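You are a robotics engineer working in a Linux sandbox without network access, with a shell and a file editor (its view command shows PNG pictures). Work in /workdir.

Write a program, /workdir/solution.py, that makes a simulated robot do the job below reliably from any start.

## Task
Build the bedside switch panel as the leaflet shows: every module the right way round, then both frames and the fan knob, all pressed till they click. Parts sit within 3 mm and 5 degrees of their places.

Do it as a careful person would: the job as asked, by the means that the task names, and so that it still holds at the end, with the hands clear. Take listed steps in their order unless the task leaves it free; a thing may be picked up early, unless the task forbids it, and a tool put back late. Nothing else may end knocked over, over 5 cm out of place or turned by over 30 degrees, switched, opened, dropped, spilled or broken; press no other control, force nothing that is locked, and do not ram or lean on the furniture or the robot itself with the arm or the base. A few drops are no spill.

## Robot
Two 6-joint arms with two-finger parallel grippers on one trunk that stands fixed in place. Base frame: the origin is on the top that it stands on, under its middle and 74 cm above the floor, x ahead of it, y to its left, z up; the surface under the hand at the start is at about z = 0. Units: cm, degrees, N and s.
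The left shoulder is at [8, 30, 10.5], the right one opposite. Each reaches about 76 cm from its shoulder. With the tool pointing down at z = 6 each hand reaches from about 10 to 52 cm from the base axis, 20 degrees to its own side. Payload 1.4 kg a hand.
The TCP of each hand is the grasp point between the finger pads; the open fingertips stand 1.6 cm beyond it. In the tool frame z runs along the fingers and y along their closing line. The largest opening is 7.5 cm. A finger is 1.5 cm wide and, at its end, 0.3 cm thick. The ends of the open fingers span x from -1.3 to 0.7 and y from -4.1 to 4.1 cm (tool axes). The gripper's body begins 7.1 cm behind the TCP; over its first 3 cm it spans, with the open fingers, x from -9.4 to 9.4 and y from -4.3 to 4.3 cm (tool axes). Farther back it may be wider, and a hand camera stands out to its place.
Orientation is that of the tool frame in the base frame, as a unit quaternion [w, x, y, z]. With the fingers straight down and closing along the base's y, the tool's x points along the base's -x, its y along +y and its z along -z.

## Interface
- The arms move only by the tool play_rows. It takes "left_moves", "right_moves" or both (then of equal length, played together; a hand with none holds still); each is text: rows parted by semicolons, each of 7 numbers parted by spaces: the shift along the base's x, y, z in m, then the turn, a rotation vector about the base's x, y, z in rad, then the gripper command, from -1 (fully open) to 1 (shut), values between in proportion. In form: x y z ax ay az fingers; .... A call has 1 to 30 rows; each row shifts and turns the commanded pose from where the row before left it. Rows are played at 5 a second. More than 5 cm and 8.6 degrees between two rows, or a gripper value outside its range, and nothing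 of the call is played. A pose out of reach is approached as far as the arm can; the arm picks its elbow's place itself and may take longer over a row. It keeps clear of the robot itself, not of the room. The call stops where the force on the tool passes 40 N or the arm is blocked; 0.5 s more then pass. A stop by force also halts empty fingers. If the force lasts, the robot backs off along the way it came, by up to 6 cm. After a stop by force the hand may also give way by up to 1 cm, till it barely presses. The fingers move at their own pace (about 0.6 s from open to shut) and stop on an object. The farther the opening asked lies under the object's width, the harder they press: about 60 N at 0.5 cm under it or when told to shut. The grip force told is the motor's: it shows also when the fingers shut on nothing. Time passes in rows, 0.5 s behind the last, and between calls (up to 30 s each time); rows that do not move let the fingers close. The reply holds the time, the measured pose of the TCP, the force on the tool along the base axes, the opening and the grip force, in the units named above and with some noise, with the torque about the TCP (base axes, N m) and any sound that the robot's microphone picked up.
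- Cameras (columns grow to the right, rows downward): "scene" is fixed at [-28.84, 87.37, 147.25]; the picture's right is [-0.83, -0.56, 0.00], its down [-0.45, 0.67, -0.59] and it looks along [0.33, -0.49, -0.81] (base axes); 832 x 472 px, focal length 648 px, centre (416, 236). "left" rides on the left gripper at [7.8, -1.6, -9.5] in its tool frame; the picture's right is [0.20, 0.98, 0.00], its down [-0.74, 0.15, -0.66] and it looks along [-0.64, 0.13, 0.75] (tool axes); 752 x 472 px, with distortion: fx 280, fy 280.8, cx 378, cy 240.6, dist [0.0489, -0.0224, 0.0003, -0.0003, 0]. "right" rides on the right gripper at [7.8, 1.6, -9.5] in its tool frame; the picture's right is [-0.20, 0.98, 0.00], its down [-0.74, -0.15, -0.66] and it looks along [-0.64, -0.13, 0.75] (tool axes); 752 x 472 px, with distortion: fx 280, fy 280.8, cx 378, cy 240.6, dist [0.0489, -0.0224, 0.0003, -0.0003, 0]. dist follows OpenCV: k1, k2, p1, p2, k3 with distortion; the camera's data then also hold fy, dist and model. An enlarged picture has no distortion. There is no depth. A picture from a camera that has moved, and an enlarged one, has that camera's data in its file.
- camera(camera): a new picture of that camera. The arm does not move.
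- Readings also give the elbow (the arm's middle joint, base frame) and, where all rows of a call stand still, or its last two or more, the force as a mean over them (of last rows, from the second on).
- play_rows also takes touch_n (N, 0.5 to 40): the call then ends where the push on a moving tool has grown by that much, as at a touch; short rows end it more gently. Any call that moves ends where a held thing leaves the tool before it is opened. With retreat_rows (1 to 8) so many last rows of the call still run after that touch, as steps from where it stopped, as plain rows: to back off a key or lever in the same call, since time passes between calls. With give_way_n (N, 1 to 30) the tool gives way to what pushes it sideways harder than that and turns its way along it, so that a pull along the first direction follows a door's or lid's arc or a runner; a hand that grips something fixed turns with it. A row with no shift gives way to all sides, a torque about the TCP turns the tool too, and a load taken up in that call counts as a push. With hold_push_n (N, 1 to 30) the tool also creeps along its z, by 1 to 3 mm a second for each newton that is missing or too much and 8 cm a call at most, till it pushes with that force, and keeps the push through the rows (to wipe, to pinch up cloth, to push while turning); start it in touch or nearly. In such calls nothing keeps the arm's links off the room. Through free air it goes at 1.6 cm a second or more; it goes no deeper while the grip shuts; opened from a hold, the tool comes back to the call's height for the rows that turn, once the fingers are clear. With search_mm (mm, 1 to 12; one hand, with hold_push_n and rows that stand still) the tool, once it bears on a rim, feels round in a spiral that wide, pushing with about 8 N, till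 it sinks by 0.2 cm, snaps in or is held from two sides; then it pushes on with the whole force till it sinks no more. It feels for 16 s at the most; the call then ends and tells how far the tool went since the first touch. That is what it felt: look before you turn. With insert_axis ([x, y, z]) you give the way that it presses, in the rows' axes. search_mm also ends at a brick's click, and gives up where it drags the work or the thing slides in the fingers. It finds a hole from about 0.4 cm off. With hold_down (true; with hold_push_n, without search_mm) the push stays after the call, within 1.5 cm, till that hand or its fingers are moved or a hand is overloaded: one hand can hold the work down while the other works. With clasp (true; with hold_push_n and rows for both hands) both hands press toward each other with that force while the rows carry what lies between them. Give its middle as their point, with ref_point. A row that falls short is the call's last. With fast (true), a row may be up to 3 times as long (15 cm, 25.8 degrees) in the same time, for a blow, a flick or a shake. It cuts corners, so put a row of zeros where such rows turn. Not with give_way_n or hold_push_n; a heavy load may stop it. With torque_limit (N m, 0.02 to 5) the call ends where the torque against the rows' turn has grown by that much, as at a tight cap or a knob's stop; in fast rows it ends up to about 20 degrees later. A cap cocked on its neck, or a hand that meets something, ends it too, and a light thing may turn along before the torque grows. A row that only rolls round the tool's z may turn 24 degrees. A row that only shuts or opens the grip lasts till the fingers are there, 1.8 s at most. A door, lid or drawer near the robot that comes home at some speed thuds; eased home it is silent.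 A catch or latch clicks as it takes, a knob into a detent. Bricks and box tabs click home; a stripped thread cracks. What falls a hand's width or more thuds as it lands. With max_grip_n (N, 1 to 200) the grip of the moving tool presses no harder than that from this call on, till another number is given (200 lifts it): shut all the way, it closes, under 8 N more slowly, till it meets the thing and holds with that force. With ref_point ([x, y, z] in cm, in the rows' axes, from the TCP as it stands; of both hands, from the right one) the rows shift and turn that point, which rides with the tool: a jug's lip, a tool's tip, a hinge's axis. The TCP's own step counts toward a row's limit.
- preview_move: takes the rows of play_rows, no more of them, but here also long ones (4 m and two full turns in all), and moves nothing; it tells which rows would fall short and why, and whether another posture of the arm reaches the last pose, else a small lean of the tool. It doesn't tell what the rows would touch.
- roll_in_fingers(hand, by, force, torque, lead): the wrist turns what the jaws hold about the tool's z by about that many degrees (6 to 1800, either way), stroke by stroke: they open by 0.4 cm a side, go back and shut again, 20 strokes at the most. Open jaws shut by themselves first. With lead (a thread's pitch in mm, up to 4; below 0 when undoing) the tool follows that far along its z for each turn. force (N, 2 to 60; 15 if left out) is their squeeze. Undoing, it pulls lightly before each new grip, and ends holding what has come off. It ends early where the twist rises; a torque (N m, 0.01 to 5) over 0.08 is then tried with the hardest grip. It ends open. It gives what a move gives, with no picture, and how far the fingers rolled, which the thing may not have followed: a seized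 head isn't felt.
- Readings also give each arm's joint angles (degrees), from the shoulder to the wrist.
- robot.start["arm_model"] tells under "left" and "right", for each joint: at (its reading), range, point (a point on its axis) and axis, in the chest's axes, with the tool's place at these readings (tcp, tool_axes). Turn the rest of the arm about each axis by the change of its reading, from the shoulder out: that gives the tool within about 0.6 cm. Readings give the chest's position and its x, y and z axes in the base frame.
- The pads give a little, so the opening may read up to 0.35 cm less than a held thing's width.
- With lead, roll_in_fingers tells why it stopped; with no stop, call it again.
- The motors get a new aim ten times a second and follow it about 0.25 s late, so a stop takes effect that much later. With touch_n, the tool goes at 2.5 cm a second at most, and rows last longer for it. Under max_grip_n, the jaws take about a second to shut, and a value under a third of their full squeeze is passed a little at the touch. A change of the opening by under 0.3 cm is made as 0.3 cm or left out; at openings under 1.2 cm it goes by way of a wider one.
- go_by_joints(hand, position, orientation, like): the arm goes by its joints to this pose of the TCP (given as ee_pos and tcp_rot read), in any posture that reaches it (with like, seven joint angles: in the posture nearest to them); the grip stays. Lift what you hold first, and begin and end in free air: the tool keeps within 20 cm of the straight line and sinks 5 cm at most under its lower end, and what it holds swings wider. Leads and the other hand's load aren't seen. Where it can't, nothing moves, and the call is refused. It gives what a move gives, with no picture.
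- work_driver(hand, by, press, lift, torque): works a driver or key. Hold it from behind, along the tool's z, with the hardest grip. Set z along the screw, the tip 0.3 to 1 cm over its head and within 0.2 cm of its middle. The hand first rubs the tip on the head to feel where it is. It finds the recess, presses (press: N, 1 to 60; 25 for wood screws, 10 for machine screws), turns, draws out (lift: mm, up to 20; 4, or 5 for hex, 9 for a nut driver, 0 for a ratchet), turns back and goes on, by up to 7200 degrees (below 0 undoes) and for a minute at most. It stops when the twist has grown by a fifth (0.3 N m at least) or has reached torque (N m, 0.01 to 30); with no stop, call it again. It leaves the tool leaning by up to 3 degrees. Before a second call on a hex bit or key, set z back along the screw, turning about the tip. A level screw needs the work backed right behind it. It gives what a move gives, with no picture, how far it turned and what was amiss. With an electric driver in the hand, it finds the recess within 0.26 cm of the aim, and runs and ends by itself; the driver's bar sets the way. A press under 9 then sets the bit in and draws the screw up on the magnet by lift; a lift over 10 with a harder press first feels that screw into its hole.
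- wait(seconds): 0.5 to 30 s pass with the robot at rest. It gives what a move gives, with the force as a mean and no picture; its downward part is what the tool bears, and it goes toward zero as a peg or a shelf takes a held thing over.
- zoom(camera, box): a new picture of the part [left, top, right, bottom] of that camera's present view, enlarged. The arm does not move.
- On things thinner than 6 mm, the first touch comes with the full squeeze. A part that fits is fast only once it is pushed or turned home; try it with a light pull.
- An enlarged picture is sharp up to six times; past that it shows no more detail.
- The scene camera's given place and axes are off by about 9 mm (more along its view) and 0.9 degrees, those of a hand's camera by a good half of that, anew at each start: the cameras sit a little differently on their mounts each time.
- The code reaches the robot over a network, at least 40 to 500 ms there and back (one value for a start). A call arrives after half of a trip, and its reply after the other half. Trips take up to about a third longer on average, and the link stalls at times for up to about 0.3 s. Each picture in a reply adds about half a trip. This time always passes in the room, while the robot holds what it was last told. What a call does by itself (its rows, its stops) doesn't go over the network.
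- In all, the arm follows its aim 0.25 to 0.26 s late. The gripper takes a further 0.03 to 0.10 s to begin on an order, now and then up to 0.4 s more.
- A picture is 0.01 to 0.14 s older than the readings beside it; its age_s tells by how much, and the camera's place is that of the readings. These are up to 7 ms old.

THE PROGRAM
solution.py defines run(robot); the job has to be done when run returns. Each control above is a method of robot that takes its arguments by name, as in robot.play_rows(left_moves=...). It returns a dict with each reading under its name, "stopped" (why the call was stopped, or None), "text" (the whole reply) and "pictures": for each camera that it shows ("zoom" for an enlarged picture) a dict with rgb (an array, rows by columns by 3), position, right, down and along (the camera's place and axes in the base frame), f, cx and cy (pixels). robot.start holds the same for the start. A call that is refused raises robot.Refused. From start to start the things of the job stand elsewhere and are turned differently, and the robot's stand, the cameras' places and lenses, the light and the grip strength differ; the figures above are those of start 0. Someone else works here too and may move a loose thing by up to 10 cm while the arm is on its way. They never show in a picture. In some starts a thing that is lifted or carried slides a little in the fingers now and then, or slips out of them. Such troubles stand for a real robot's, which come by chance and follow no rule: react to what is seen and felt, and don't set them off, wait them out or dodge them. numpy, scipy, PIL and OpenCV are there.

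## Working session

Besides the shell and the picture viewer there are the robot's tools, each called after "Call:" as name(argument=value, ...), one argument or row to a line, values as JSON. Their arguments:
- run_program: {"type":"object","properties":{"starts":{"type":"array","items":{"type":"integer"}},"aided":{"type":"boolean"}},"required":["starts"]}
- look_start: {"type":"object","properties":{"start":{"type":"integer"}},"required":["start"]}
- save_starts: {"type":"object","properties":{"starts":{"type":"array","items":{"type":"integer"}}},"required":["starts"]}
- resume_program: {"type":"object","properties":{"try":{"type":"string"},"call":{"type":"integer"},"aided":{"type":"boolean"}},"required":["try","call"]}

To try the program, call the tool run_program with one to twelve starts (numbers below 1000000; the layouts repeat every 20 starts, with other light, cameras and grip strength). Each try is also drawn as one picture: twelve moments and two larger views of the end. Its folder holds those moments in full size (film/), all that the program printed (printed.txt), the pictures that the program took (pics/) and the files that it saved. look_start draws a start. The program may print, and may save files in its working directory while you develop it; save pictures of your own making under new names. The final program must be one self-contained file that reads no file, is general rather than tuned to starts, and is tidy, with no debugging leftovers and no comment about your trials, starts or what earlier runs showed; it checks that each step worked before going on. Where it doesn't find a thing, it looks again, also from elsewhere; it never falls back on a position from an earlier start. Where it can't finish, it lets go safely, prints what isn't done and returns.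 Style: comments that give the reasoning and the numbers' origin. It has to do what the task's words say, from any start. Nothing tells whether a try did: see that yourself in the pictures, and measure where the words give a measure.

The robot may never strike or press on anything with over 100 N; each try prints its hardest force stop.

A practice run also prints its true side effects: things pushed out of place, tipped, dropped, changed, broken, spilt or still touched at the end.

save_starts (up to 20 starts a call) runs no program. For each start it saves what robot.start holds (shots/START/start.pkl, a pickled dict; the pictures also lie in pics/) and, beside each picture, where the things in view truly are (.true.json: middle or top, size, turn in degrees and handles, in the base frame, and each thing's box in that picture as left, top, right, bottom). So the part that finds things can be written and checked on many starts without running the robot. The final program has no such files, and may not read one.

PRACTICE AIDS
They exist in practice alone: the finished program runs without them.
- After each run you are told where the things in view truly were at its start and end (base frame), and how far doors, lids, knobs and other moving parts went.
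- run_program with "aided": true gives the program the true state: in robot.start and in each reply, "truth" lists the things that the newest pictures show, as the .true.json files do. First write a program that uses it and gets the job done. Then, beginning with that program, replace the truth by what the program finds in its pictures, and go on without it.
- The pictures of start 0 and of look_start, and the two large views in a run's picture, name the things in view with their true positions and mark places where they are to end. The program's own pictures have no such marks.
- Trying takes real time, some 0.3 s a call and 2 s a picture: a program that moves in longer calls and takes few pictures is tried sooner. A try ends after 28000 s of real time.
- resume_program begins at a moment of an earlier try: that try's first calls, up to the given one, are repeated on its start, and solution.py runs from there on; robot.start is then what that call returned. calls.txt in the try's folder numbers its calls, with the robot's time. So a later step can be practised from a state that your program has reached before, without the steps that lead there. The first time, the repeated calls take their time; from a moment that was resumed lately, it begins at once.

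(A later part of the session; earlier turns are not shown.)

```bash
cd /workdir; kill 4508; cat src/p2*.py; cat src/p7*.py
```

```text
# ---------------------------------------------------------------- shapes of the things
# Sizes in cm, measured by fitting these shapes to close pictures. Every shape has its origin in
# the middle of its top face, z out of that face and y the way its mark has to point.

class Shape:
    """Boxes (for hiding and for clearance) and edges (for fitting to pictures).

    An edge is its two ends and the outward normals of the two faces that meet in it. It shows where
    one of these faces does; a rounded edge shows only as an outline, where just one of them does.
    """

    def __init__(self, boxes, edges, spacing, rounded=()):
        self.boxes = np.array(boxes, float)
        self.edges = np.array(list(edges) + list(rounded), float)
        self.corners = np.array([corner for box in self.boxes for corner in itertools.product(*box.T)])
        self.middle = (self.corners.min(0) + self.corners.max(0)) / 2
        self.radius = np.linalg.norm(self.corners - self.middle, axis=1).max()
        self.spacing = spacing
        run = self.edges[:, 1] - self.edges[:, 0]
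        length = np.linalg.norm(run, axis=1)
        counts = np.maximum(1, np.round(length / spacing)).astype(int)
        index = np.repeat(np.arange(len(counts)), counts)
        part = np.concatenate([(np.arange(count) + 0.5) / count for count in counts])
        self.points = self.edges[index, 0] + part[:, None] * run[index]
        self.along = (run / length[:, None])[index]
        self.normals = self.edges[index, 2:]
        self.rounded = index >= len(edges)


def box(width, length, low, high, x=0.0, y=0.0):
    return [(x - width / 2, y - length / 2, low), (x + width / 2, y + length / 2, high)]


def box_edges(corners, inward=False):
    corners, axes, edges = np.array(corners), np.eye(3), []
    for k, a, b in itertools.product(range(3), (0, 1), (0, 1)):
        i, j = (k + 1) % 3, (k + 2) % 3
        ends = [end[k] * axes[k] + corners[a, i] * axes[i] + corners[b, j] * axes[j] for end in corners]
        normals = np.array([(2 * a - 1) * axes[i], (2 * b - 1) * axes[j]])
        edges.append([*ends, *(normals * [-1, -1, 1] if inward else normals)])
    return edges


def line_loop(points, z):
    """The outline of something drawn on a face that looks up."""
    points = [(x, y, z) for x, y in points]
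    return [[a, b, UP, UP] for a, b in zip(points, points[1:] + points[:1])]


def rectangle(width, length, z, x=0.0, y=0.0):
    return line_loop([(x + i * width / 2, y + j * length / 2) for i, j in ((-1, -1), (1, -1), (1, 1), (-1, 1))], z)


def top_and_sides(edges, z):
    """Leaves out the edges that lie at height z, where one box sits against another."""
    return [edge for edge in edges if not edge[0][Z] == edge[1][Z] == z]


def module_shape(width, body_width, shaft=0.0):
    cap, body = box(width, CAP_LENGTH, -CAP_HEIGHT, 0), box(body_width, BODY_LENGTH, -MODULE_HEIGHT, -CAP_HEIGHT)
    edges = box_edges(cap) + top_and_sides(box_edges(body), -CAP_HEIGHT)
    return Shape([cap, body] + [box(0.6, 0.6, 0, shaft)] * (shaft > 0), edges, 0.35)


def frame_shape():
    (width, length), (inner_width, inner_length) = FRAME_OUTER, FRAME_INNER
    bars = [box(width, (length - inner_length) / 2, -FRAME_HEIGHT, 0, y=side * (length + inner_length) / 4)
            for side in (-1, 1)]
    bars += [box((width - inner_width) / 2, length, -FRAME_HEIGHT, 0, x=side * (width + inner_width) / 4)
             for side in (-1, 1)]
    edges = box_edges(box(width, length, -FRAME_HEIGHT, 0))
    edges += box_edges(box(inner_width, inner_length, -FRAME_HEIGHT, 0), inward=True)
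    return Shape(bars, edges, 0.6)


def knob_shape():
    ring = spin(Z, np.arange(24) * 15.0)[:, :3, X]
    rims, sides = [], []
    for before, here, after in zip(np.roll(ring, 1, 0), ring, np.roll(ring, -1, 0)):
        top, foot = KNOB_RADIUS * np.array([here, after]), KNOB_RADIUS * np.array([here, after]) - KNOB_HEIGHT * UP
        rims += [[*top, here + after, UP], [*foot, here + after, -UP]]
        sides.append([top[0], foot[0], before + here, here + after])
    slabs = [box(2 * KNOB_RADIUS * np.cos(a), 2 * KNOB_RADIUS * np.sin(a), -KNOB_HEIGHT, 0)
             for a in np.radians([20, 45, 70])]
    return Shape(slabs, rims, 0.35, sides)


def panel_shape(fitted=()):
    """The panel with its arrow and slots, and with the parts (shape and seat) that are in it so far."""
    boxes = [box(20.0, 19.0, -PANEL_TOP, 0)]
    edges = top_and_sides(box_edges(boxes[0]), -PANEL_TOP) + line_loop([(-1.15, -7.7), (0, -9.2), (1.15, -7.7)], 0)
    for _, u, v, ways in SLOTS:
        edges += rectangle(ways * PITCH - WALL, SLOT_LENGTH, RIM, u * PITCH, v * ROW)
    for shape, seat in fitted:
        boxes += list(shape.boxes + seat[:3, 3])
        edges += [edge + np.outer([1, 1, 0, 0], seat[:3, 3]) for edge in shape.edges if not edge[:2, Z].any()]
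    return Shape(boxes, edges, 0.5)


def board_shape():
    """A board with the two rests of its frame; its y points away from the robot."""
    plate = box(22.0, 26.0, -BOARD_TOP, 0)
    return Shape([plate] + [box(0.8, 7.2, 0, REST_TOP - BOARD_TOP, x, 8.5) for x in (-4.5, 4.5)], box_edges(plate), 1.0)


CAP_LENGTH, CAP_HEIGHT, BODY_LENGTH, MODULE_HEIGHT = 4.47, 1.04, 3.75, 3.24
FRAME_OUTER, FRAME_INNER, FRAME_HEIGHT = (15.6, 5.8), (13.47, 4.71), 0.93
KNOB_RADIUS, KNOB_HEIGHT = 1.4, 1.8
PANEL_TOP, RIM, PITCH, ROW, WALL, SLOT_LENGTH = 4.0, 0.2, 2.225, 4.3, 0.24, 3.93
BOARD_TOP, REST_TOP = 0.8, 1.6
LYING, ON_END = 86.0, 81.0  # how far a module on its side or end is turned, its cap being wider than its body

# The leaflet's steps 2 to 5, in their order. With the panel's arrow towards the reader: the kind,
# its place from left to right in pitches, its row (1 is the far one) and how many ways it takes.
# Within a step they are taken so that none has to go in between two others.
SLOTS = [("regulator", 0.0, 1, 2), ("lamp", -1.5, 1, 1), ("lamp", -2.5, 1, 1),
         ("privacy", 1.5, 1, 1), ("lamp", 2.5, 1, 1),
         ("blank", -0.5, -1, 1), ("service", -1.5, -1, 1), ("charger", -2.5, -1, 1),
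         ("lamp", 0.5, -1, 1), ("socket", 2.0, -1, 2)]

SINGLE, SOCKET, REGULATOR = module_shape(2.13, 1.82), module_shape(4.34, 4.03), module_shape(4.34, 4.03, 1.1)
FRAME, KNOB, PANEL, BOARD = frame_shape(), knob_shape(), panel_shape(), board_shape()

# A finger's outline as its own camera sees it, traced in the pictures: up the outer front edge, over
# the tip and back along the inner rear edge. In the tool's axes, y counted from the finger's face.
FINGER_OUTLINE = np.array([(0.59, 2.35, -5.06), (0.59, 1.31, -2.56), (0.58, 0.73, -1.08), (0.58, 0.3, 1.45),
                           (0.57, 0.01, 1.53), (-0.61, -0.03, 1.44), (-2.97, 0.08, -1.1), (-5.98, 0.38, -3.7)])
FINGER_ROOT = np.array([(x, y, z) for x in (0.7, -9.5) for y in (0.3, 2.5) for z in (-5.3, -7.0)])
TIP, FULL_OPENING = 1.55, 7.5


def both_fingers(points, opening):
    return [(points + [0, opening / 2, 0]) * [1, side, 1] for side in (1, -1)]


OPEN_FINGERS = Shape([box(0, 0, 0, 0)], [[a, b, (1, 0, -1), (1, 0, -1)]
                                         for line in both_fingers(FINGER_OUTLINE, FULL_OPENING)
                                         for a, b in zip(line, line[1:])], 0.25)


# ---------------------------------------------------------------- choosing grasps
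# Half of the modules lie on their sides, and neither hand reaches every slot or turns every way. So
# a part may have to be put down and taken anew on its way; the planner finds the cheapest such chain.

PLAY = 1.1  # how much wider than a part the fingers open round it
HOVER = 4.3  # from here a module's foot clears its neighbours' caps by a centimetre


class Grasps:
    """Ways to hold a shape: poses of the tool in its axes, with their widths and costs.

    `last` marks those with which the part can be put in: by its ends, as the row has no room beside it.
    """

    def __init__(self, entries):
        self.poses, self.width, self.cost, self.last = map(np.array, zip(*entries))


def grasps_of(shape, all_ways):
    """Grasps at every lean round the closing lines that suit a shape; with `all_ways` also awkward ones."""
    width, length, _ = np.ptp(shape.corners, axis=0)
    cap = (0, 0, -0.5)
    if shape is KNOB:
        lines = [(spin(Z, yaw), (0, 0, -0.8), 2 * KNOB_RADIUS, 0, True) for yaw in range(0, 180, 15)]
    elif shape is FRAME:
        lines = [(np.eye(4), (0, 0, -0.2), length, 0, True)]
    else:
        lines = [(np.eye(4), cap, length, 0, True)]
        if all_ways or shape is not SINGLE:
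            lines.append((spin(Z, 90), cap, width, 0.3, False))
        if all_ways and shape is not REGULATOR:
            lines.append((spin(X, 90), (0, 0, -MODULE_HEIGHT / 2), MODULE_HEIGHT, 0.5, False))
    entries = []
    for (axes, centre, across, cost, last), lean, flip in itertools.product(lines, np.arange(-180, 180, 5.0), (0, 180)):
        # From above the pads end short of a cap's lower edge, to stay clear of the panel; from the side they go deeper.
        past = 0.25 + 0.35 * np.sin(np.radians(lean)) ** 2 if abs(lean) <= 130 else 0.15
        grasp = shift(*centre) @ axes @ spin(Y, 180 - lean) @ spin(Z, flip) @ shift(z=past - TIP)
        entries.append((grasp, across, cost, last and abs(lean) <= 45))
    return Grasps(entries)


def grasp_costs(arm, ground, places, grasps, spare, tight=False):
    """What it costs to hold a part at each place with each grasp; endless where the arm can't.

    `spare` is how many degrees every joint must have left. With `tight` the margins may be used up.
    """
    costs = np.full((len(places), len(grasps.poses)), np.inf)
    sink = places[:, Z] @ grasps.poses[:, :, Z].T
    level = places[:, Z] @ grasps.poses[:, :, Y].T
    away = np.hypot(*(places[:, :2, 3] - arm_root(arm.hand)[:2]).T)[:, None]
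    i, j = np.nonzero((sink < -0.5) & (abs(level) < 0.55) & (away > 8) & (away < 64))
    T = places[i] @ grasps.poses[j]
    q = arm.calibration.rough_joints(T)
    reached = leeway(q) > spare
    i, j, T, q = (part[reached] for part in (i, j, T, q))
    both = np.array([q, arm.calibration.rough_joints(shift(z=HOVER) @ T)])
    left = (leeway(both) + [[0], [1 + 3 * tight]]).min(0)
    for barred in arm.barred:
        left[(abs(both - barred).max(-1) < 7).any(0)] = 0
    room = np.full(len(T), -1.0)
    for width in np.unique(grasps.width):
        index = np.flatnonzero((grasps.width[j] == width) & (left > spare))
        for chunk in np.array_split(index, len(index) // 3000 + 1):
            room[chunk] = ground.room_for_hand(arm.hand, T[chunk], width + PLAY) + 0.3 * tight
            chunk = chunk[room[chunk] > 0]
            room[chunk] = np.minimum(room[chunk], room_from_robot(arm.hand, both[:, chunk]).min(0) + 1.0 * tight)
    lean = np.degrees(np.arccos(np.minimum(-sink[i, j], 1)))
    cost = grasps.cost[j] + (lean / 60) ** 2 + 0.5 * np.exp(-left / 4) + 0.4 * np.exp(-np.maximum(room, 0) / 0.3)
    costs[i, j] = np.where(room > 0, cost, np.inf)
    return costs


def free_spots(ground, shape):
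    """Spots on the table and the boards where a shape has level room all round, some 5 cm apart."""
    reach = np.linalg.norm((shape.corners - shape.middle)[:, :2], axis=1).max() + 0.7
    disc = cv2.getStructuringElement(cv2.MORPH_ELLIPSE, (2 * round(reach / Ground.CELL) + 1,) * 2)
    flat = (cv2.dilate(ground.heights, disc) == cv2.erode(ground.heights, disc)) & (ground.heights < BOARD_TOP + 0.05)
    openness = ndimage.distance_transform_edt(ground.heights < BOARD_TOP + 0.05) * flat
    x, y = np.indices(Ground.SIZE) * Ground.CELL + Ground.CORNER[:, None, None]
    openness[(x < 5) | (abs(y) > 42)] = 0  # stay well in from the table's edges
    spots = []
    while openness.max() > 0:
        best = np.unravel_index(openness.argmax(), Ground.SIZE)
        spots.append((x[best], y[best], ground.heights[best]))
        openness[np.hypot(x - x[best], y - y[best]) < 4] = 0
    return np.array(spots).reshape(-1, 3)


def free_places(ground, part):
    """Poses in which a part can be put down: upright, or on its side if it has to be turned over."""
    turns = [np.eye(4)]
    if part.T[Z, Z] < 0.5 and part.shape not in (FRAME, KNOB):
        turns += [spin(Y, LYING), spin(Y, -LYING)]
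    yaws = spin(Z, np.arange(0, 360, 90.0 if part.shape is KNOB else 30.0))
    spots = shift(*free_spots(ground, part.shape).T)
    return (spots[:, None, None] @ yaws[:, None] @ [lay(part.shape, turn) for turn in turns]).reshape(-1, 4, 4)


class Step:
    """One pick and place: which arm, its grasp and that grasp's width, where to, and whether that is the goal."""

    def __init__(self, cost, arm, grasp, width, place, last):
        self.cost, self.arm, self.grasp, self.width, self.place, self.last = cost, arm, grasp, width, place, last


def plan(arms, ground, part, goals, all_ways, tight):
    """The first step of the cheapest way to bring a part to one of the goals, or None."""
    grasps, goals = grasps_of(part.shape, all_ways), np.array(goals)

    def costs(places, spare, tight=False):
        return np.concatenate([grasp_costs(arm, ground, places, grasps, spare, tight) for arm in arms], axis=1)

    def step(total, place, last):
        best = total.argmin()
        arm, grasp = divmod(best, len(grasps.poses))
        return Step(total[best], arms[arm], grasps.poses[grasp], grasps.width[grasp], place[best], last)

    take = costs(part.T[None], 2.0, tight)[0]
    if not np.isfinite(take).any():
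        return None
    # Leaning counts the more where the part is pressed in.
    put = costs(goals, 3.0) * 4 + np.tile(np.where(grasps.last, 0, np.inf), len(arms))
    best = step(take + put.min(0), goals[put.argmin(0)], True)
    extra = 2.0  # the cost of putting a part down and taking it anew
    if best.cost > take.min() + put.min() + extra:
        places = free_places(ground, part)
        hold = costs(places, 5.0)
        detour = sum(np.linalg.norm(places[:, :3, 3] - end[:3, 3], axis=1) for end in (part.T, goals[0])) / 100
        onward = put.min(0)
        for _ in range(3):
            via = hold + ((hold + onward).min(1) + detour + extra)[:, None]
            onward = via.min(0)
            best = min(best, step(take + onward, places[via.argmin(0)], False), key=lambda option: option.cost)
    return best if np.isfinite(best.cost) else None


def plan_aside(arms, ground, part, grasps, held, away_from):
    """The cheapest step that puts a part down anywhere 9 cm or more from a point, or None."""
    places = free_places(ground, part)
    places = places[np.linalg.norm(places[:, :3, 3] - away_from, axis=1) > 9]
    steps = []
    for arm in arms if len(places) else ():
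        total = grasp_costs(arm, ground, places, grasps, 3.0) + (places[:, Z, Z] < 0.5)[:, None]
        total += np.linalg.norm(places[:, :3, 3] - part.middle, axis=1)[:, None] / 50
        if not held:
            total += grasp_costs(arm, ground, part.T[None], grasps, 2.0)
        place, grasp = np.unravel_index(total.argmin(), total.shape)
        if np.isfinite(total.min()):
            steps.append(Step(total.min(), arm, grasps.poses[grasp], grasps.width[grasp], places[place], False))
    return min(steps, key=lambda step: step.cost, default=None)
```

```bash
cd /workdir; cat src/p1*.py; cat dev/rec.py dev/hooks.py dev/resume.py
```

```text
import itertools

import cv2
import numpy as np
from scipy import fft, ndimage
from scipy.optimize import least_squares
from scipy.spatial.transform import Rotation

cv2.setNumThreads(1)

# ---------------------------------------------------------------- poses
# A pose is a 4 x 4 matrix, in cm. Most helpers also take stacks of poses.

X, Y, Z = range(3)
UP = np.array([0.0, 0.0, 1.0])


def spin(axis, degrees):
    """The turn about one coordinate axis."""
    angle = np.radians(degrees)
    i, j = (axis + 1) % 3, (axis + 2) % 3
    T = np.zeros(np.shape(angle) + (4, 4))
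    T[..., axis, axis] = T[..., 3, 3] = 1
    T[..., i, i] = T[..., j, j] = np.cos(angle)
    T[..., j, i] = np.sin(angle)
    T[..., i, j] = -np.sin(angle)
    return T


def shift(x=0.0, y=0.0, z=0.0):
    T = np.zeros(np.broadcast(x, y, z).shape + (4, 4)) + np.eye(4)
    T[..., X, 3], T[..., Y, 3], T[..., Z, 3] = x, y, z
    return T


def pose(rotation, position):
    T = np.eye(4)
    T[:3, :3], T[:3, 3] = rotation, position
    return T


def inv(T):
    return np.linalg.inv(T)


def apply(T, points):
    """Points (n x 3) carried by a pose or by each of a stack of poses."""
    return points @ np.swapaxes(T[..., :3, :3], -1, -2) + T[..., None, :3, 3]


def nudge(x):
    """The pose that six numbers stand for: a shift in cm and a rotation vector in degrees."""
    return pose(Rotation.from_rotvec(x[3:], degrees=True).as_matrix(), x[:3])


def gap(A, B):
    """The six numbers that lead from A to B, in A's axes."""
    D = inv(A) @ B
    return np.concatenate([D[..., :3, 3], Rotation.from_matrix(D[..., :3, :3]).as_rotvec(degrees=True)], -1)


def apart(A, B):
    """The distance (cm) and the angle (degrees) between two poses."""
    x = gap(A, B)
    return np.linalg.norm(x[..., :3], axis=-1), np.linalg.norm(x[..., 3:], axis=-1)


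def wrap(degrees):
    return (degrees + 180.0) % 360.0 - 180.0


def heading(vector):
    return np.degrees(np.arctan2(vector[..., Y], vector[..., X]))


def tool_pose(position, yaw, lean=0.0):
    """Fingers down. At yaw 0 the camera is on the robot's side; a lean over 0 lowers the camera."""
    return shift(*position) @ spin(Z, yaw) @ spin(Y, 180.0 - lean)


# ---------------------------------------------------------------- the arms
# Link lengths and ranges are those of robot.start["arm_model"], with the joints counted from the
# posture in which the upper arm stands upright and the rest points ahead.

SIDE = {"left": 1.0, "right": -1.0}
SHOULDER, UPPER_ARM, FOREARM, WRIST, HAND = 2.0, 26.4, (24.5, 6.0), 7.4, (4.4, 0.0, 16.63)
LOWEST = np.array([-148.0, -88.0, -62.0, -88.0, -88.0, -118.0])  # the elbow kept 14 degrees bent
HIGHEST = np.array([148.0, 118.0, 85.0, 88.0, 88.0, 118.0])
STIFFNESS = np.array([80.0, 80.0, 80.0, 10.0, 10.0, 10.0])  # N m a radian, measured by pressing on the panel


def arm_root(hand):
    return np.array([6.0, 30.0 * SIDE[hand], 10.5])


def links(hand, q):
    """The poses of shoulder, elbow, the two wrist joints and the tool at the joint angles q."""
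    shoulder = shift(*arm_root(hand)) @ spin(Z, q[..., 0]) @ shift(SHOULDER) @ spin(Y, q[..., 1])
    elbow = shoulder @ shift(z=UPPER_ARM) @ spin(Y, q[..., 2])
    pitch = elbow @ shift(FOREARM[0], 0, FOREARM[1]) @ spin(Y, q[..., 3])
    roll = pitch @ shift(WRIST) @ spin(Z, q[..., 4]) @ spin(X, q[..., 5]) @ spin(Y, 90.0)
    return shoulder, elbow, pitch, roll, roll @ shift(*HAND)


def forward(hand, q):
    return links(hand, q)[-1]


def inverse(hand, T):
    """The joint angles for a tool pose, elbow up. Out of reach, the elbow comes out of its range."""
    wrist = T[..., :3, 3] - T[..., :3, :3] @ HAND - arm_root(hand)
    swing = heading(wrist)
    M = spin(Z, -swing) @ T @ spin(Y, -90.0)
    pitch = np.arctan2(-M[..., 2, 0], M[..., 0, 0])
    out = np.hypot(wrist[..., X], wrist[..., Y]) - SHOULDER - WRIST * np.cos(pitch)
    up = wrist[..., Z] + WRIST * np.sin(pitch)
    reach, forearm = np.hypot(out, up), np.hypot(*FOREARM)

    def corner(a, b, opposite):
        return np.arccos(np.clip((a ** 2 + b ** 2 - opposite ** 2) / (2 * a * b), -1, 1))

    upper = np.arctan2(out, up) - corner(UPPER_ARM, reach, forearm)
    elbow = np.pi - corner(UPPER_ARM, forearm, reach) - np.arctan2(*FOREARM)
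    rest = [upper, elbow, pitch - upper - elbow, np.arcsin(np.clip(M[..., 1, 0], -1, 1)),
            np.arctan2(-M[..., 1, 2], M[..., 1, 1])]
    return wrap(np.stack([swing, *np.degrees(rest)], -1))


def leeway(q):
    """How many degrees the joint nearest to its limit has left."""
    return np.minimum(q - LOWEST, HIGHEST - q).min(-1)


def give(hand, q, force):
    """How many degrees each joint's aim has to lie off for the tool to exert a force (N)."""
    moved = (forward(hand, q + 0.01 * np.eye(6)) - forward(hand, q))[:, :3, 3] / 100  # metres
    return np.degrees(moved @ force / np.radians(0.01) / STIFFNESS)


def weight_torques(hand, q):
    """The torque (N m) of the arm's weight about each joint, from rough link masses."""
    shoulder, elbow, pitch, roll, tool = links(hand, q)
    at = [T[..., :3, 3] for T in (shoulder, elbow, pitch, roll)]
    masses = [(1.5, (at[0] + at[1]) / 2), (1.0, (at[1] + at[2]) / 2), (0.5, (at[2] + at[3]) / 2),
              (0.4, at[3]), (0.7, at[3] + roll[..., :3, :3] @ [0.5, 0.0, 8.0])]
    axes = [shoulder[..., :3, Y]] * 3 + [pitch[..., :3, Z], tool[..., :3, Z]]
    torques = [sum(0.0981 * kg * (np.cross(UP, centre - point) * axis).sum(-1) for kg, centre in masses[joint:])
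               for joint, (point, axis) in enumerate(zip(at + at[3:], axes))]
    return np.stack([0 * torques[0], *torques], -1)


# ---- dev only
import pickle, time, traceback, os
np.set_printoptions(precision=2, suppress=True, linewidth=200)
LOG = []; T0 = time.time(); LIMIT = 80 * 60
_out = open("dev.txt", "w", buffering=1); _print = print
def print(*a, **k): _print(*a, file=_out)
def _light(r):
    r = {k: v for k, v in r.items() if k != "text" or "heard" in r}
    if r.get("pictures"): r["pictures"] = {c: {k: v for k, v in p.items() if k != "rgb"} for c, p in r["pictures"].items()}
    return r
class Rec:
    def __init__(self, robot):
        self._r, self.start, self.n, self.truth, self.tag = robot, robot.start, 0, robot.start.get("truth"), ""
        self.Refused = robot.Refused
        self.last = robot.start
        self.loud = False
    def __getattr__(self, name):
        f = getattr(self._r, name)
        def call(**kw):
            if time.time() - T0 > LIMIT: raise TimeoutError('dev limit')
            r = f(**kw); self.n += 1
            if r.get("truth"): self.truth = r["truth"]
            if "left_ee_pos" in r: self.last = r
            opts = " ".join("%s=%s" % (k[:5], v if not k.endswith("moves") else v.count(";") + 1) for k, v in kw.items() if k != "insert_axis")
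            LOG.append(dict(n=self.n, name=name, kw=kw, tag=self.tag, reply=_light(r), read=_light(self.last)))
            if name not in ("camera", "zoom"):
                h = "left" if "left_moves" in kw or kw.get("hand") == "left" else "right"
                extra = {k: v for k, v in r.items() if k not in self.start and k not in ("text", "stopped", "truth") and not k.startswith(("stop", "left joints", "right joints", "left_mean", "right_mean"))}
                if self.loud or r["stopped"] or extra:
                    print("    #%d t%.0f" % (self.n, r["time"]), opts, "p", r[h + "_ee_pos"], "F", r[h + "_wrist_force"], "w", r[h + "_grip_width"], r[h + "_grip_force"], (r["stopped"] or "").replace("stopped in ", "").replace(" hand", "")[:60], " ".join("%s: %s" % (k[-20:], str(v)[:70]) for k, v in extra.items()))
            return r
        return call

def _note(self, what, *a):
    R = self.link.robot
    if what in ("again", "hand", "panel"):
        view, kind, found, before, *more = a
        print("  #%d %s %.2f %d" % (R.n, what, found.score, found.count), gap(before, found.T), *[np.array(m) for m in more])
        LOG[-1].setdefault("things", []).append((kind, found.T)); LOG[-1]["view"] = view.T
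        LOG[-1].setdefault("before", []).append(before); LOG[-1]["fitted"] = len(self.fitted)
    elif what == "off":
        print("  off", a[0], self.link.sounds)
    elif what == "step":
        kind, part, step = a
        ln = lambda T: round(np.degrees(np.arctan2(-T[2, 0], -T[2, 2])))
        if step is None: print("STEP", kind, "none"); return
        print("STEP #%d t%.0f" % (R.n, self.link.reading["time"]), kind, "(%s)" % part.kind, step.arm.hand, "IN" if step.last else "via", ln(part.T @ step.grasp), ln(step.place @ step.grasp), "w%.1f" % step.width, "sure" if part.sure else "?", part.middle, step.place[:3, 3], "c%.1f" % step.cost, flush=True)
        STATES[R.n] = dump_state(self)
Job.note = _note
STATES = {}
def dump_state(job):
    return dict(cal={h: (a.calibration.start, a.calibration.told_seat, a.calibration.finger_seat, a.calibration.errors.copy(), (a.calibration.white, a.calibration.blur), a.grip, a.width) for h, a in job.arms.items()},
                working=job.working and job.working.hand, panel=job.panel.T, boards={h: b.T for h, b in job.boards.items()},
                parts=[(p.kind, p.T, p.sure) for p in job.parts], done=len(job.fitted))
def load_state(job, S):
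    for h, a in job.arms.items():
        start, told, seat, errors, white, a.grip, a.width = S["cal"][h]
        c = a.calibration = Calibration(h, start, told); c.finger_seat, (c.white, c.blur) = seat, white; c.set_errors(errors)
    job.working = job.arms.get(S["working"])
    job.fitted = [(KINDS[k].shape, s) for k, s in SEATS[:S["done"]]]; job.open_seats = SEATS[S["done"]:]
    job.panel = Thing(panel_shape(job.fitted), S["panel"], "panel"); job.boards = {h: Thing(BOARD, T, "board") for h, T in S["boards"].items()}
    job.parts = []
    for k, T, sure in S["parts"]:
        p = Thing(KINDS[k].shape, T, k); p.sure = sure; job.parts.append(p)
_add = Job.add_parts
def _add_parts(self, views, hands, fallen):
    t0 = time.process_time(); _add(self, views, hands, fallen)
    print("SURVEY #%d" % self.link.robot.n, list(hands), fallen, "%.0fs" % (time.process_time() - t0), "panel", self.panel.T[:2, 3], round(heading(self.panel.T[:3, 0]), 1), "missing", self.missing())
    print("   ", " ".join("%s%.2f(%.0f,%.0f,t%.0f)" % (p.kind[:2], getattr(p, "merit", 0), *p.middle[:2], np.degrees(np.arccos(min(1, p.T[2, 2])))) for p in self.parts))
    pics = [e for e in LOG if e["name"] == "camera" and e["kw"]["camera"] != "scene"][-len(views):]
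    for e, v in zip(pics, views): e["view"] = v.T; e["tag"] = "survey"; e["things"] = [(p.kind, p.T) for p in self.parts] + [("panel", self.panel.T)]; e["fitted"] = len(self.fitted)
Job.add_parts = _add_parts
_cal = calibrate
def calibrate(c, v):
    r = _cal(c, v)
    m, ag = getattr(calibrate, "info", ([], []))
    print("CALIB", r is not None, len(m), [ag.count(h) for h in SIDE], np.sort(m)[::-1][:4])
    return r
_run = run
def run(robot):
    R = Rec(robot)
    try:
        _run(R)
    except Exception:
        traceback.print_exc(file=_out); _print("CRASH")
    print("CPU %.0f real %.0f" % (time.process_time(), time.time() - T0))
    pickle.dump(dict(log=LOG, start=R.start, states=STATES), open("log.pkl", "wb"))

def _run(R):
    name, n = open("/workdir/dev/resume.txt").read().split()
    D = pickle.load(open("/workdir/runs/%s/log.pkl" % name, "rb"))
    R.n = int(n); R.loud = True
    R.start = dict(R.start); now = dict(R.start); R.start["pictures"] = D["start"]["pictures"]
    job = Job(R); load_state(job, D["states"][int(n)])
    if "left_ee_pos" not in now: job.link.reading = [e for e in D["log"] if e["n"] == int(n)][0]["read"]
    job.first_survey = lambda: True
    job.build(); job.clear_hands(); print("open", [k for k, _ in job.open_seats])
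```

```bash
cd /workdir; cat src/p3*.py src/p5*.py
```

```text
# ---------------------------------------------------------------- fitting shapes to pictures

class Thing:
    """A shape at a pose in the base frame."""

    def __init__(self, shape, T, kind=None):
        self.shape, self.T, self.kind = shape, T, kind
        self.sure = False  # of which way its mark points

    @property
    def middle(self):
        return apply(self.T, self.shape.middle[None])[0]


class View:
    """A picture with the camera's pose (T) and a mask of what the fingers leave in sight."""

    def __init__(self, picture, hand, opening):
        self.hand, self.opening, self.rgb = hand, opening, picture["rgb"]
        self.image = self.rgb.astype(np.float32) + 12  # the 12 levels damp the grain in ratios
        self.focal = np.array([picture["f"], picture.get("fy", picture["f"])])
        self.centre = np.array([picture["cx"], picture["cy"]]) - 0.5
        self.distortion = picture.get("dist", (0.0, 0.0))[:2]
        axes = np.stack([picture["right"], picture["down"], picture["along"]], 1)
        self.T = self.told = pose(Rotation.from_matrix(axes).as_matrix(), picture["position"])
        self.white = np.ones(3, np.float32)
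        self.clear = np.pad(np.ones(np.subtract(self.rgb.shape[:2], 6), np.uint8), 3)

    def blur(self):
        """The lens's blur in pixels, by how much a further blur of 1.5 flattens the strongest steps."""
        light = self.image.mean(-1) ** 2
        fine, coarse = (np.hypot(*np.gradient(image)) for image in (light, cv2.GaussianBlur(light, (0, 0), 1.5)))
        steps = (coarse > np.percentile(coarse, 98)) & (fine >= 0.9 * cv2.dilate(fine, np.ones((3, 3))))
        return 1.5 / np.sqrt(np.median(fine[steps] / coarse[steps]) ** 2 - 1)

    def sharpen(self, blur):
        """Makes a soft picture about as crisp as the sharpest cameras' 0.68 pixels, so that scores compare."""
        detail = self.image - cv2.GaussianBlur(self.image, (0, 0), 1)
        self.image = np.maximum(self.image + 2.5 * max(float(blur) ** 2 - 0.68 ** 2, 0) * detail, 0.7 * self.image)

    def mask_fingers(self, seat):
        self.T = seat
        tips, roots = both_fingers(FINGER_OUTLINE[2:7], self.opening), both_fingers(FINGER_ROOT, self.opening)
        pieces = tips + [np.r_[tip[[0, -1]], root] for tip, root in zip(tips, roots)]
        for piece in pieces + [np.concatenate(roots)[1::2]]:
            hull = cv2.convexHull(self.project(piece).astype(np.int32))
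            cv2.fillPoly(self.clear, [hull], 0)
            cv2.polylines(self.clear, [hull], True, 0, 9)

    def project(self, points):
        local = (points - self.T[:3, 3]) @ self.T[:3, :3]
        ray = local[..., :2] / np.maximum(local[..., 2:], 0.1)
        square = np.minimum((ray ** 2).sum(-1, keepdims=True), 3.0)  # the picture's corner is at 2.5
        return ray * (1 + self.distortion[0] * square + self.distortion[1] * square ** 2) * self.focal + self.centre

    def sample(self, pixels, image=None, border=cv2.BORDER_REPLICATE):
        grid = pixels.astype(np.float32).reshape(len(pixels), -1, 2)
        image = self.image if image is None else image
        return cv2.remap(image, grid, None, cv2.INTER_LINEAR, borderMode=border).reshape(*pixels.shape[:-1], -1)

    def shows(self, points, things):
        """Which points are in the picture and hidden neither by the fingers nor by the things."""
        shown = self.sample(self.project(points), self.clear, cv2.BORDER_CONSTANT)[:, 0] > 0
        for thing in things:
            back = inv(thing.T)
            local = apply(back, points)
            ray = apply(back, self.T[None, :3, 3]) - local + 1e-9
            # Boxes are shrunk a little, so that they don't hide their own edges.
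            ends = (thing.shape.boxes[:, :, None] + np.array([0.03, -0.03])[:, None, None] - local) / ray
            enters, leaves = ends.min(1).max(-1), ends.max(1).min(-1)
            shown &= ~((leaves > np.maximum(enters, 0)) & (enters < 1)).any(0)
        return shown


def edges_in_sight(view, thing, others):
    shape = thing.shape
    to_eye = apply(inv(thing.T), view.T[None, :3, 3]) - shape.points
    facing = (shape.normals * to_eye[:, None]).sum(-1) > 0
    index = np.flatnonzero(np.where(shape.rounded, facing[:, 0] != facing[:, 1], facing.any(1)))
    if len(index) == 0:
        return index
    return index[view.shows(apply(thing.T, shape.points[index]), [thing, *others])]


def probe(view, thing, index, reach):
    """Looks across each edge point, `reach` cm either way, for the three strongest steps in colour.

    Gives their offsets in pixels, their strengths, how the point moves across its edge with each
    of the pose's six numbers, and the pixels per cm there.
    """
    points, along = thing.shape.points[index], thing.shape.along[index]
    moves = [np.broadcast_to(axis, points.shape) for axis in np.eye(3)]
    moves += [np.radians(np.cross(axis, points)) for axis in np.eye(3)] + [along]
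    pixels = view.project(apply(thing.T, points))
    flow = (view.project(apply(thing.T, points + 1e-3 * np.array(moves))) - pixels) / 1e-3
    tangent = flow[6] / (np.linalg.norm(flow[6], axis=1, keepdims=True) + 1e-9)
    normal = tangent[:, ::-1] * [-1, 1]
    slopes = (flow[:6] * normal).sum(-1).T
    scale = np.linalg.norm(slopes[:, :3], axis=1)
    half = int(np.clip(reach * np.median(scale), 2, 40)) + 2
    steps = np.arange(-half, half + 1.0)
    spread = np.linspace(-0.4, 0.4, 5)[:, None, None] * thing.shape.spacing * flow[6]
    profile = view.sample((pixels + spread)[:, :, None] + steps[:, None] * normal[:, None]).mean(0)
    light = profile ** 2  # about the light itself, in which a lens blurs both sides of a step alike
    contrast = np.linalg.norm(light[:, 2:] - light[:, :-2], axis=-1)
    before, here, after = contrast[:, :-2], contrast[:, 1:-1], contrast[:, 2:]
    peak = (here >= before) & (here > after)
    offsets = steps[2:-2] + 0.5 * peak * (before - after) / np.minimum(before - 2 * here + after, -1e-6)
    # As a ratio a step is as strong in shadow as in light; 0.25 in its logarithm stands well over the grain.
    ratio = (np.log(profile[:, 3:-1] / profile[:, 1:-3]) ** 2).sum(-1)
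    strength = peak * ratio / (ratio + 0.25 ** 2)
    best = np.argsort(-strength, axis=1)[:, :3]
    return np.take_along_axis(offsets, best, 1), np.take_along_axis(strength, best, 1), slopes, scale


class Fit:
    """A pose found by `fit`: how well it matches (0 to 1), on how many points, how firmly."""

    def __init__(self, T, score=0.0, count=0, information=np.zeros((6, 6))):
        self.T, self.score, self.count, self.information = T, score, count, information


def fit(shape, T, views, others, reaches, slack):
    """Moves a shape from the pose T till its edges lie on the pictures' edges.

    Each round searches as far as the next of `reaches` (cm). `slack` is how far the pose is
    expected to be off, as a covariance of its six numbers.
    """
    thing, stiffness = Thing(shape, T), inv(slack)
    for reach in reaches:
        sights = [(view, edges_in_sight(view, thing, others)) for view in views]
        found = [probe(view, thing, index, reach) for view, index in sights if len(index) > 3]
        if not found:
            return Fit(T)
        offsets, strength, slopes, scale = (np.concatenate(part) for part in zip(*found))
        strayed, x = gap(T, thing.T), np.zeros(6)
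        for part in (0.5, 0.35, 0.25):
            width = np.maximum(part * reach * scale, 0.6)[:, None]
            pull = strength * np.exp(-0.5 * ((offsets - (slopes @ x)[:, None]) / width) ** 2)
            total = pull.sum(1) + 1e-9
            aim = (pull * offsets).sum(1) / total
            weighted = slopes.T * (total / (total + 0.3) / width[:, 0] ** 2)
            information = weighted @ slopes
            x = np.linalg.solve(information + stiffness, weighted @ aim - stiffness @ strayed)
        thing.T = thing.T @ nudge(x)
    width = np.maximum(0.06 * scale, 0.8)[:, None]
    match = (strength * np.exp(-0.5 * ((offsets - (slopes @ x)[:, None]) / width) ** 2)).max(1)
    return Fit(thing.T, match.mean(), len(match), information)


def slack_of(T, along, up, tilt, turn):
    """The covariance for a thing that lies on a level face: cm along and up, degrees of tilt and turn."""
    axes = np.kron(np.eye(2), T[:3, :3])
    return axes.T @ np.diag(np.square([along, along, up, tilt, tilt, turn])) @ axes


def plan_view(views, area, z, cell, feature):
    """A feature of the pictures, laid on the plane at height z and averaged over the views."""
    xs, ys = (np.arange(low, high, cell) for low, high in zip(*area))
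    points = np.stack([*np.meshgrid(xs, ys, indexing="ij"), np.full((len(xs), len(ys)), z)], -1).astype(np.float32)
    field, total = 0.0, 0.0
    for view in views:
        pixels, ray = view.project(points), view.T[:3, 3] - points
        # A view counts by how finely it shows the cell: in full from about 20 cm, looking down.
        weight = np.minimum(1, 20 * ray[..., Z] / (ray ** 2).sum(-1))
        weight *= cv2.erode(view.sample(pixels, view.clear, cv2.BORDER_CONSTANT), np.ones((3, 3)))
        field = field + weight * feature(np.log(view.sample(pixels) / view.white))
        total = total + weight
    return field / (total + 0.15)


def edginess(plan):
    """Each cell's edge as a complex number of twice its direction's angle, so that both signs of a
    step add up over the views, while grain, moving shadows and edges at other heights cancel out."""
    plan = cv2.GaussianBlur(plan, (0, 0), 0.6)
    slope = np.gradient(plan, axis=0) + 1j * np.gradient(plan, axis=1)
    return -(slope ** 2).sum(-1) / ((np.abs(slope) ** 2).sum(-1) + 0.1 ** 2)


def woodiness(plan):
    """Over 0 on the boards, whose red is more than 1.5 times their blue."""
    return np.clip((plan[..., 0] - plan[..., 2] - 0.4) / 0.15, -0.7, 1)


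def best_matches(field, area, cell, points, directions, yaws, count):
    """The level poses at which a pattern of points best matches a field; with `directions`, of edges."""
    size = [fft.next_fast_len(n + int(np.abs(points[:, :2]).max() * 1.5 / cell)) for n in field.shape]
    spectrum = fft.fft2(field.astype(np.complex64), size)
    scores = np.empty((len(yaws), *field.shape), np.float32)
    for k, yaw in enumerate(yaws):
        pattern = np.zeros(size, np.complex64)
        cells = np.round(apply(spin(Z, yaw), points)[:, :2] / cell).astype(int)
        np.add.at(pattern, tuple(cells.T), 1 if directions is None else np.exp(2j * np.radians(directions + yaw)))
        scores[k] = fft.ifft2(spectrum * np.conj(fft.fft2(pattern))).real[:field.shape[0], :field.shape[1]]
    peaks = np.argwhere([here == cv2.dilate(scores[[k - 1, k, (k + 1) % len(yaws)]].max(0), np.ones((7, 7)))
                         for k, here in enumerate(scores)])
    peaks = peaks[np.argsort(-scores[tuple(peaks.T)])[:count]]
    return [shift(area[0][X] + i * cell, area[0][Y] + j * cell) @ spin(Z, yaws[k]) for k, i, j in peaks]


def search(shape, rest, views, area, yaws, cell, count):
    """The likeliest poses of a shape that lies as in `rest`, by the edges of its top."""
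    points, along = apply(rest, shape.points), shape.along @ rest[:3, :3].T
    top = (np.abs(along[:, Z]) < 0.2) & (points[:, Z] > points[:, Z].max() - 0.5)
    field = ndimage.gaussian_filter(plan_view(views, area, points[top, Z].mean(), cell, edginess), 1.0)
    return [T @ rest for T in best_matches(field, area, cell, points[top], heading(along[top]), yaws, count)]


# ---------------------------------------------------------------- finding the parts

class Kind:
    """A kind of part: its shape, the colour of its cap and the marks on its face.

    A colour is three logarithms against the table's white: brightness, red over blue, and green
    over these two. A mark is x, y, width, length, and how much lighter it is than the face.
    """

    def __init__(self, shape, colour, marks=(), turns=(0, 180)):
        self.shape, self.colour, self.marks, self.turns = shape, np.array(colour), marks, turns


# Colours and marks are measured in close pictures of the parts.
SWITCH_MARKS = [(0, 1.43, 1.25, 0.56, 1.0), (0, -0.9, 1.5, 0.55, 0.3)]
QUARTERS = (0, 90, 180, 270)
KINDS = {
    "lamp": Kind(SINGLE, (-1.9, 0.1, 0.05), SWITCH_MARKS),
    "privacy": Kind(SINGLE, (-1.1, 1.6, -0.45), SWITCH_MARKS),
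    "service": Kind(SINGLE, (-1.0, -0.65, 0.9), SWITCH_MARKS),
    "charger": Kind(SINGLE, (-0.7, -1.35, 0.05), [(0, 1.44, 1.55, 0.7, -1.0), (0, 0.32, 1.55, 0.7, -1.0),
                                                  (0, -1.2, 1.2, 0.55, 0.4)]),
    "blank": Kind(SINGLE, (0.0, 0.0, 0.0)),
    "socket": Kind(SOCKET, (-0.08, 0.23, 0.07), [(0, 1.12, 0.7, 0.7, -1.0), (-1.06, -1.0, 0.53, 0.53, -1.0),
                                                 (1.06, -1.0, 0.53, 0.53, -1.0)], QUARTERS),
    "regulator": Kind(REGULATOR, (-0.5, -0.1, 0.0), [(0, 1.9, 2.65, 0.42, 1.0)], QUARTERS),
    "frame": Kind(FRAME, (-2.0, 0.3, 0.08)),
    "knob": Kind(KNOB, (0.0, 0.0, 0.0), turns=range(0, 360, 15)),
}
BODY_COLOUR = np.array([-0.85, -0.13, 0.0])
SIDES_OF_TABLE = {"left": ((2, -4), (54, 54)), "right": ((2, -54), (54, 4))}  # as far as the arms can take things


def lay(shape, turn):
    """The pose in which a shape, turned so, lies on the plane z = 0 with its middle over the origin."""
    return shift(*-apply(turn, shape.middle[None])[0, :2], -apply(turn, shape.corners)[:, Z].min()) @ turn


def ways_to_lie(shape, fallen):
    """The turns in which a shape lies still, but for half turns about its own z."""
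    if shape is FRAME:
        return [np.eye(4)]
    if shape is KNOB:
        return [np.eye(4)] + [spin(Y, 90)] * fallen
    on_side = [spin(Y, LYING)] * (fallen or shape is SINGLE)
    return [np.eye(4)] + on_side + [spin(X, ON_END), spin(Y, 180)] * fallen


def colour_on_top(thing, corners, views, others):
    """The colour of the face of one of a thing's boxes that looks up, or None if no view shows it."""
    axis = np.abs(thing.T[Z, :3]).argmax()
    ranges = [np.linspace(low + 0.25, high - 0.25, 5) for low, high in corners.T]
    ranges[axis] = corners[int(thing.T[Z, axis] > 0), axis]
    points = apply(thing.T, np.stack(np.meshgrid(*ranges), -1).reshape(-1, 3))
    samples = np.concatenate([(view.sample(view.project(points)) / view.white)[view.shows(points, [thing, *others])]
                              for view in views])
    if len(samples) < 8:
        return None
    red, green, blue = np.log(samples).T
    return np.median([(red + green + blue) / 3, red - blue, green - (red + blue) / 2], axis=1)


def colour_misfit(seen, colour):
    """How far a colour is from the expected one, in units of its spread.

    A face in shadow is lit by the boards alone: up to a unit darker, and yellower with that.
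    """
    if seen is None:
        return 0.0
    shade = np.clip(colour[0] - seen[0], 0, 1.2)
    spread = np.array([0.3, 0.1, 0.05]) + np.abs(colour) * [0.05, 0.2, 0.15] + 0.08 * (colour[0] < -1.5)
    return np.linalg.norm([*(seen - colour - shade * np.array([-1, 0.3, 0.08])) / spread, shade])


def read_mark(part, views, others):
    """Turns a part's pose so that its mark points along y, and notes whether that is sure."""
    kind = KINDS[part.kind]
    if not kind.marks:
        part.sure = True
        return
    half = part.shape.boxes[0, 1, :2] - 0.1
    face = np.stack([*np.meshgrid(*(np.linspace(-h, h, int(h / 0.05)) for h in half)), np.zeros((half[::-1] / 0.05).astype(int))], -1)
    evidence = np.zeros(len(kind.turns))
    for view in views:
        eye = apply(inv(part.T), view.T[None, :3, 3])[0]
        detail = view.focal[0] * eye[Z] / (eye @ eye)  # pixels per cm on the face, where it is foreshortened most
        points = apply(part.T, face.reshape(-1, 3))
        shown = view.shows(points, [part, *others]).reshape(face.shape[:2]).astype(float)
        if detail < 3 or shown.mean() < 0.6:
            continue

        def local(values):
            """Without what changes slowly, as shadows do."""
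            around = ndimage.gaussian_filter(values * shown, 5) / (ndimage.gaussian_filter(shown, 5) + 1e-6)
            return (values - around) * shown

        seen = local(np.log(view.sample(view.project(points))).mean(-1).reshape(shown.shape))
        for k, turn in enumerate(kind.turns):
            x, y, _ = np.moveaxis(apply(spin(Z, -turn), face), -1, 0)
            marks = local(sum(light * ((abs(x - mx) < width / 2) & (abs(y - my) < length / 2))
                              for mx, my, width, length, light in kind.marks))
            evidence[k] += min(1, detail / 10) * (seen * marks).sum() / (np.linalg.norm(seen) * np.linalg.norm(marks) + 1e-6)
    second, best = np.argsort(evidence)[-2:]
    lead = evidence[best] - evidence[second]
    if lead > (0.3 if part.sure else 0.05):
        part.T, part.sure = part.T @ spin(Z, kind.turns[best]), lead > 0.3


def floor_at(points, bases):
    """The height of the table, or of the board or panel on it, under each point."""
    height = np.zeros(len(points))
    for base in bases:
        inside = (np.abs(apply(inv(base.T), points)[:, :2]) < base.shape.boxes[0, 1, :2]).all(1)
        height = np.maximum(height, inside * base.T[Z, 3])
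    return height


def refit(shape, T, views, others, bases, reaches, along, turn):
    """Fits a loose part that lies about at T: flat on its floor, or else leaning over that floor's edge."""
    points = apply(T, shape.points)
    floors = floor_at(points, bases)
    found = fit(shape, T, views, others, reaches, slack_of(T, along, 0.1, 0.4, turn))
    if np.ptp(floors) > 0:
        middle = points.mean(0)
        base = max(bases, key=lambda base: floor_at(points, [base]).mean())
        out = apply(inv(base.T), middle[None])[0, :2] / base.shape.boxes[0, 1, :2]
        axis = np.abs(out).argmax()
        edge = np.cross(UP, base.T[:3, axis] * np.sign(out[axis]))
        # A part of 2 to 3 cm on a step of 0.8 cm leans by up to some 35 degrees.
        for lean in (0, 10, 20, 30):
            leaning = shift(*middle) @ nudge(np.r_[0, 0, 0, lean * edge]) @ shift(*-middle) @ T
            points = apply(leaning, shape.points)
            leaning = shift(z=(floor_at(points, bases) - points[:, Z]).max()) @ leaning
            other = fit(shape, leaning, views, others, (reaches[0], *reaches), slack_of(leaning, along + 0.2, 0.3, 6, turn + 3))
            if other.score > found.score + 0.03:
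                found = other
    return found


def overlap(a, b):
    """Whether two things would lie in each other."""
    def within(inner, outer):
        points = apply(inv(outer.T) @ inner.T, 0.8 * inner.shape.points + 0.2 * inner.shape.middle)
        if inner.shape is FRAME:
            points = apply(inv(outer.T) @ inner.T, inner.shape.points)
        return ((points > outer.shape.boxes[:, :1]) & (points < outer.shape.boxes[:, 1:])).all(-1).any()

    distance = np.linalg.norm(a.middle - b.middle)
    return distance < a.shape.radius + b.shape.radius and (distance < 1.5 or within(a, b) or within(b, a))


def colour_misfits(thing, names, views, others):
    """How badly a thing's colours go with each of the named kinds."""
    cap, body = thing.shape.boxes[0], thing.shape.boxes[1]
    module = thing.shape not in (FRAME, KNOB)
    grey = colour_misfit(colour_on_top(thing, body, views, others), BODY_COLOUR) if module and thing.T[Z, Z] < 0.7 else 0.0
    seen = colour_on_top(thing, cap, views, others)
    return np.hypot([3.0 if seen is None else colour_misfit(seen, KINDS[name].colour) for name in names], grey)


def agreement(thing, views, others):
    """How well a thing's edges show, each view being allowed the millimetre that it may be off."""
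    slack = np.diag(np.square([0.1] * 3 + [0.5] * 3))
    fits = [fit(thing.shape, thing.T, [view], others, (0.25,), slack) for view in views]
    return sum(found.score * found.count for found in fits) / (sum(found.count for found in fits) + 20)


def candidates(views, area, wanted, known, bases, fallen):
    """Things in an area that may be of the wanted kinds (a list), each with its merit.

    With `fallen` it also tries the ways and places in which only a part that fell would lie.
    """
    for shape in (FRAME, SOCKET, SINGLE, KNOB):
        names = sorted({name for name in wanted if np.array_equal(KINDS[name].shape.boxes[0], shape.boxes[0])})
        floors = [REST_TOP] * (shape is FRAME) + [0, BOARD_TOP] * (fallen or shape is not FRAME) + [PANEL_TOP] * fallen
        for turn, floor in itertools.product(ways_to_lie(shape, fallen) if names else (), floors):
            span = 360 if abs(turn[Z, Z]) < 0.5 else {SOCKET: 90, KNOB: 1}.get(shape, 180)
            yaws = np.arange(0, span, 15 / shape.radius)  # steps that move its corners by a quarter of a cm
            tries = 5 + 2 * sum(map(wanted.count, names))
            for T in search(shape, shift(z=floor) @ lay(shape, turn), views, area, yaws, 0.15, 120):
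                thing = Thing(shape, T)
                close = near(views, thing.middle, 36)
                if (not close or floor not in (REST_TOP, *floor_at(apply(T, shape.corners), bases))
                        or any(overlap(thing, other) for other in known)
                        or colour_misfits(thing, names, close, known).min() > 7):
                    continue
                thing.T = refit(shape, T, close, known, bases, (0.5, 0.3, 0.2), 0.3, 4).T
                score = agreement(thing, close, known)
                for name, misfit in zip(names, colour_misfits(thing, names, close, known)):
                    yield score - 0.04 * misfit, Thing(KINDS[name].shape, thing.T, name)
                tries -= 1
                if not tries:
                    break


def find_parts(views, hands, wanted, known, bases, fallen, refuted):
    """Finds as many as it can of the wanted kinds of part on these hands' sides, clear of the known things.

    A find counts for less each time that a close look has refuted one like it.
    """
    def doubts(part):
        return sum(other.kind == part.kind and np.linalg.norm(other.middle - part.middle) < 0.7
                   and other.T[:3, Z] @ part.T[:3, Z] > 0.95 for other in refuted)

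    options = [(merit - 0.12 * doubts(part), part) for hand in hands
               for merit, part in candidates(views, SIDES_OF_TABLE[hand], wanted, known, bases, fallen)]
    parts, wanted = [], list(wanted)
    for merit, part in sorted(options, key=lambda option: -option[0]):
        # Parts reach 0.45 to 0.75; grain, shadows and other things' edges about 0.25.
        if merit > 0.32 and part.kind in wanted and not any(overlap(part, other) for other in parts):
            wanted.remove(part.kind)
            part.merit = merit
            parts.append(part)
    for part in parts:
        read_mark(part, near(views, part.middle, 36), [other for other in parts + known if other is not part])
    return parts
```

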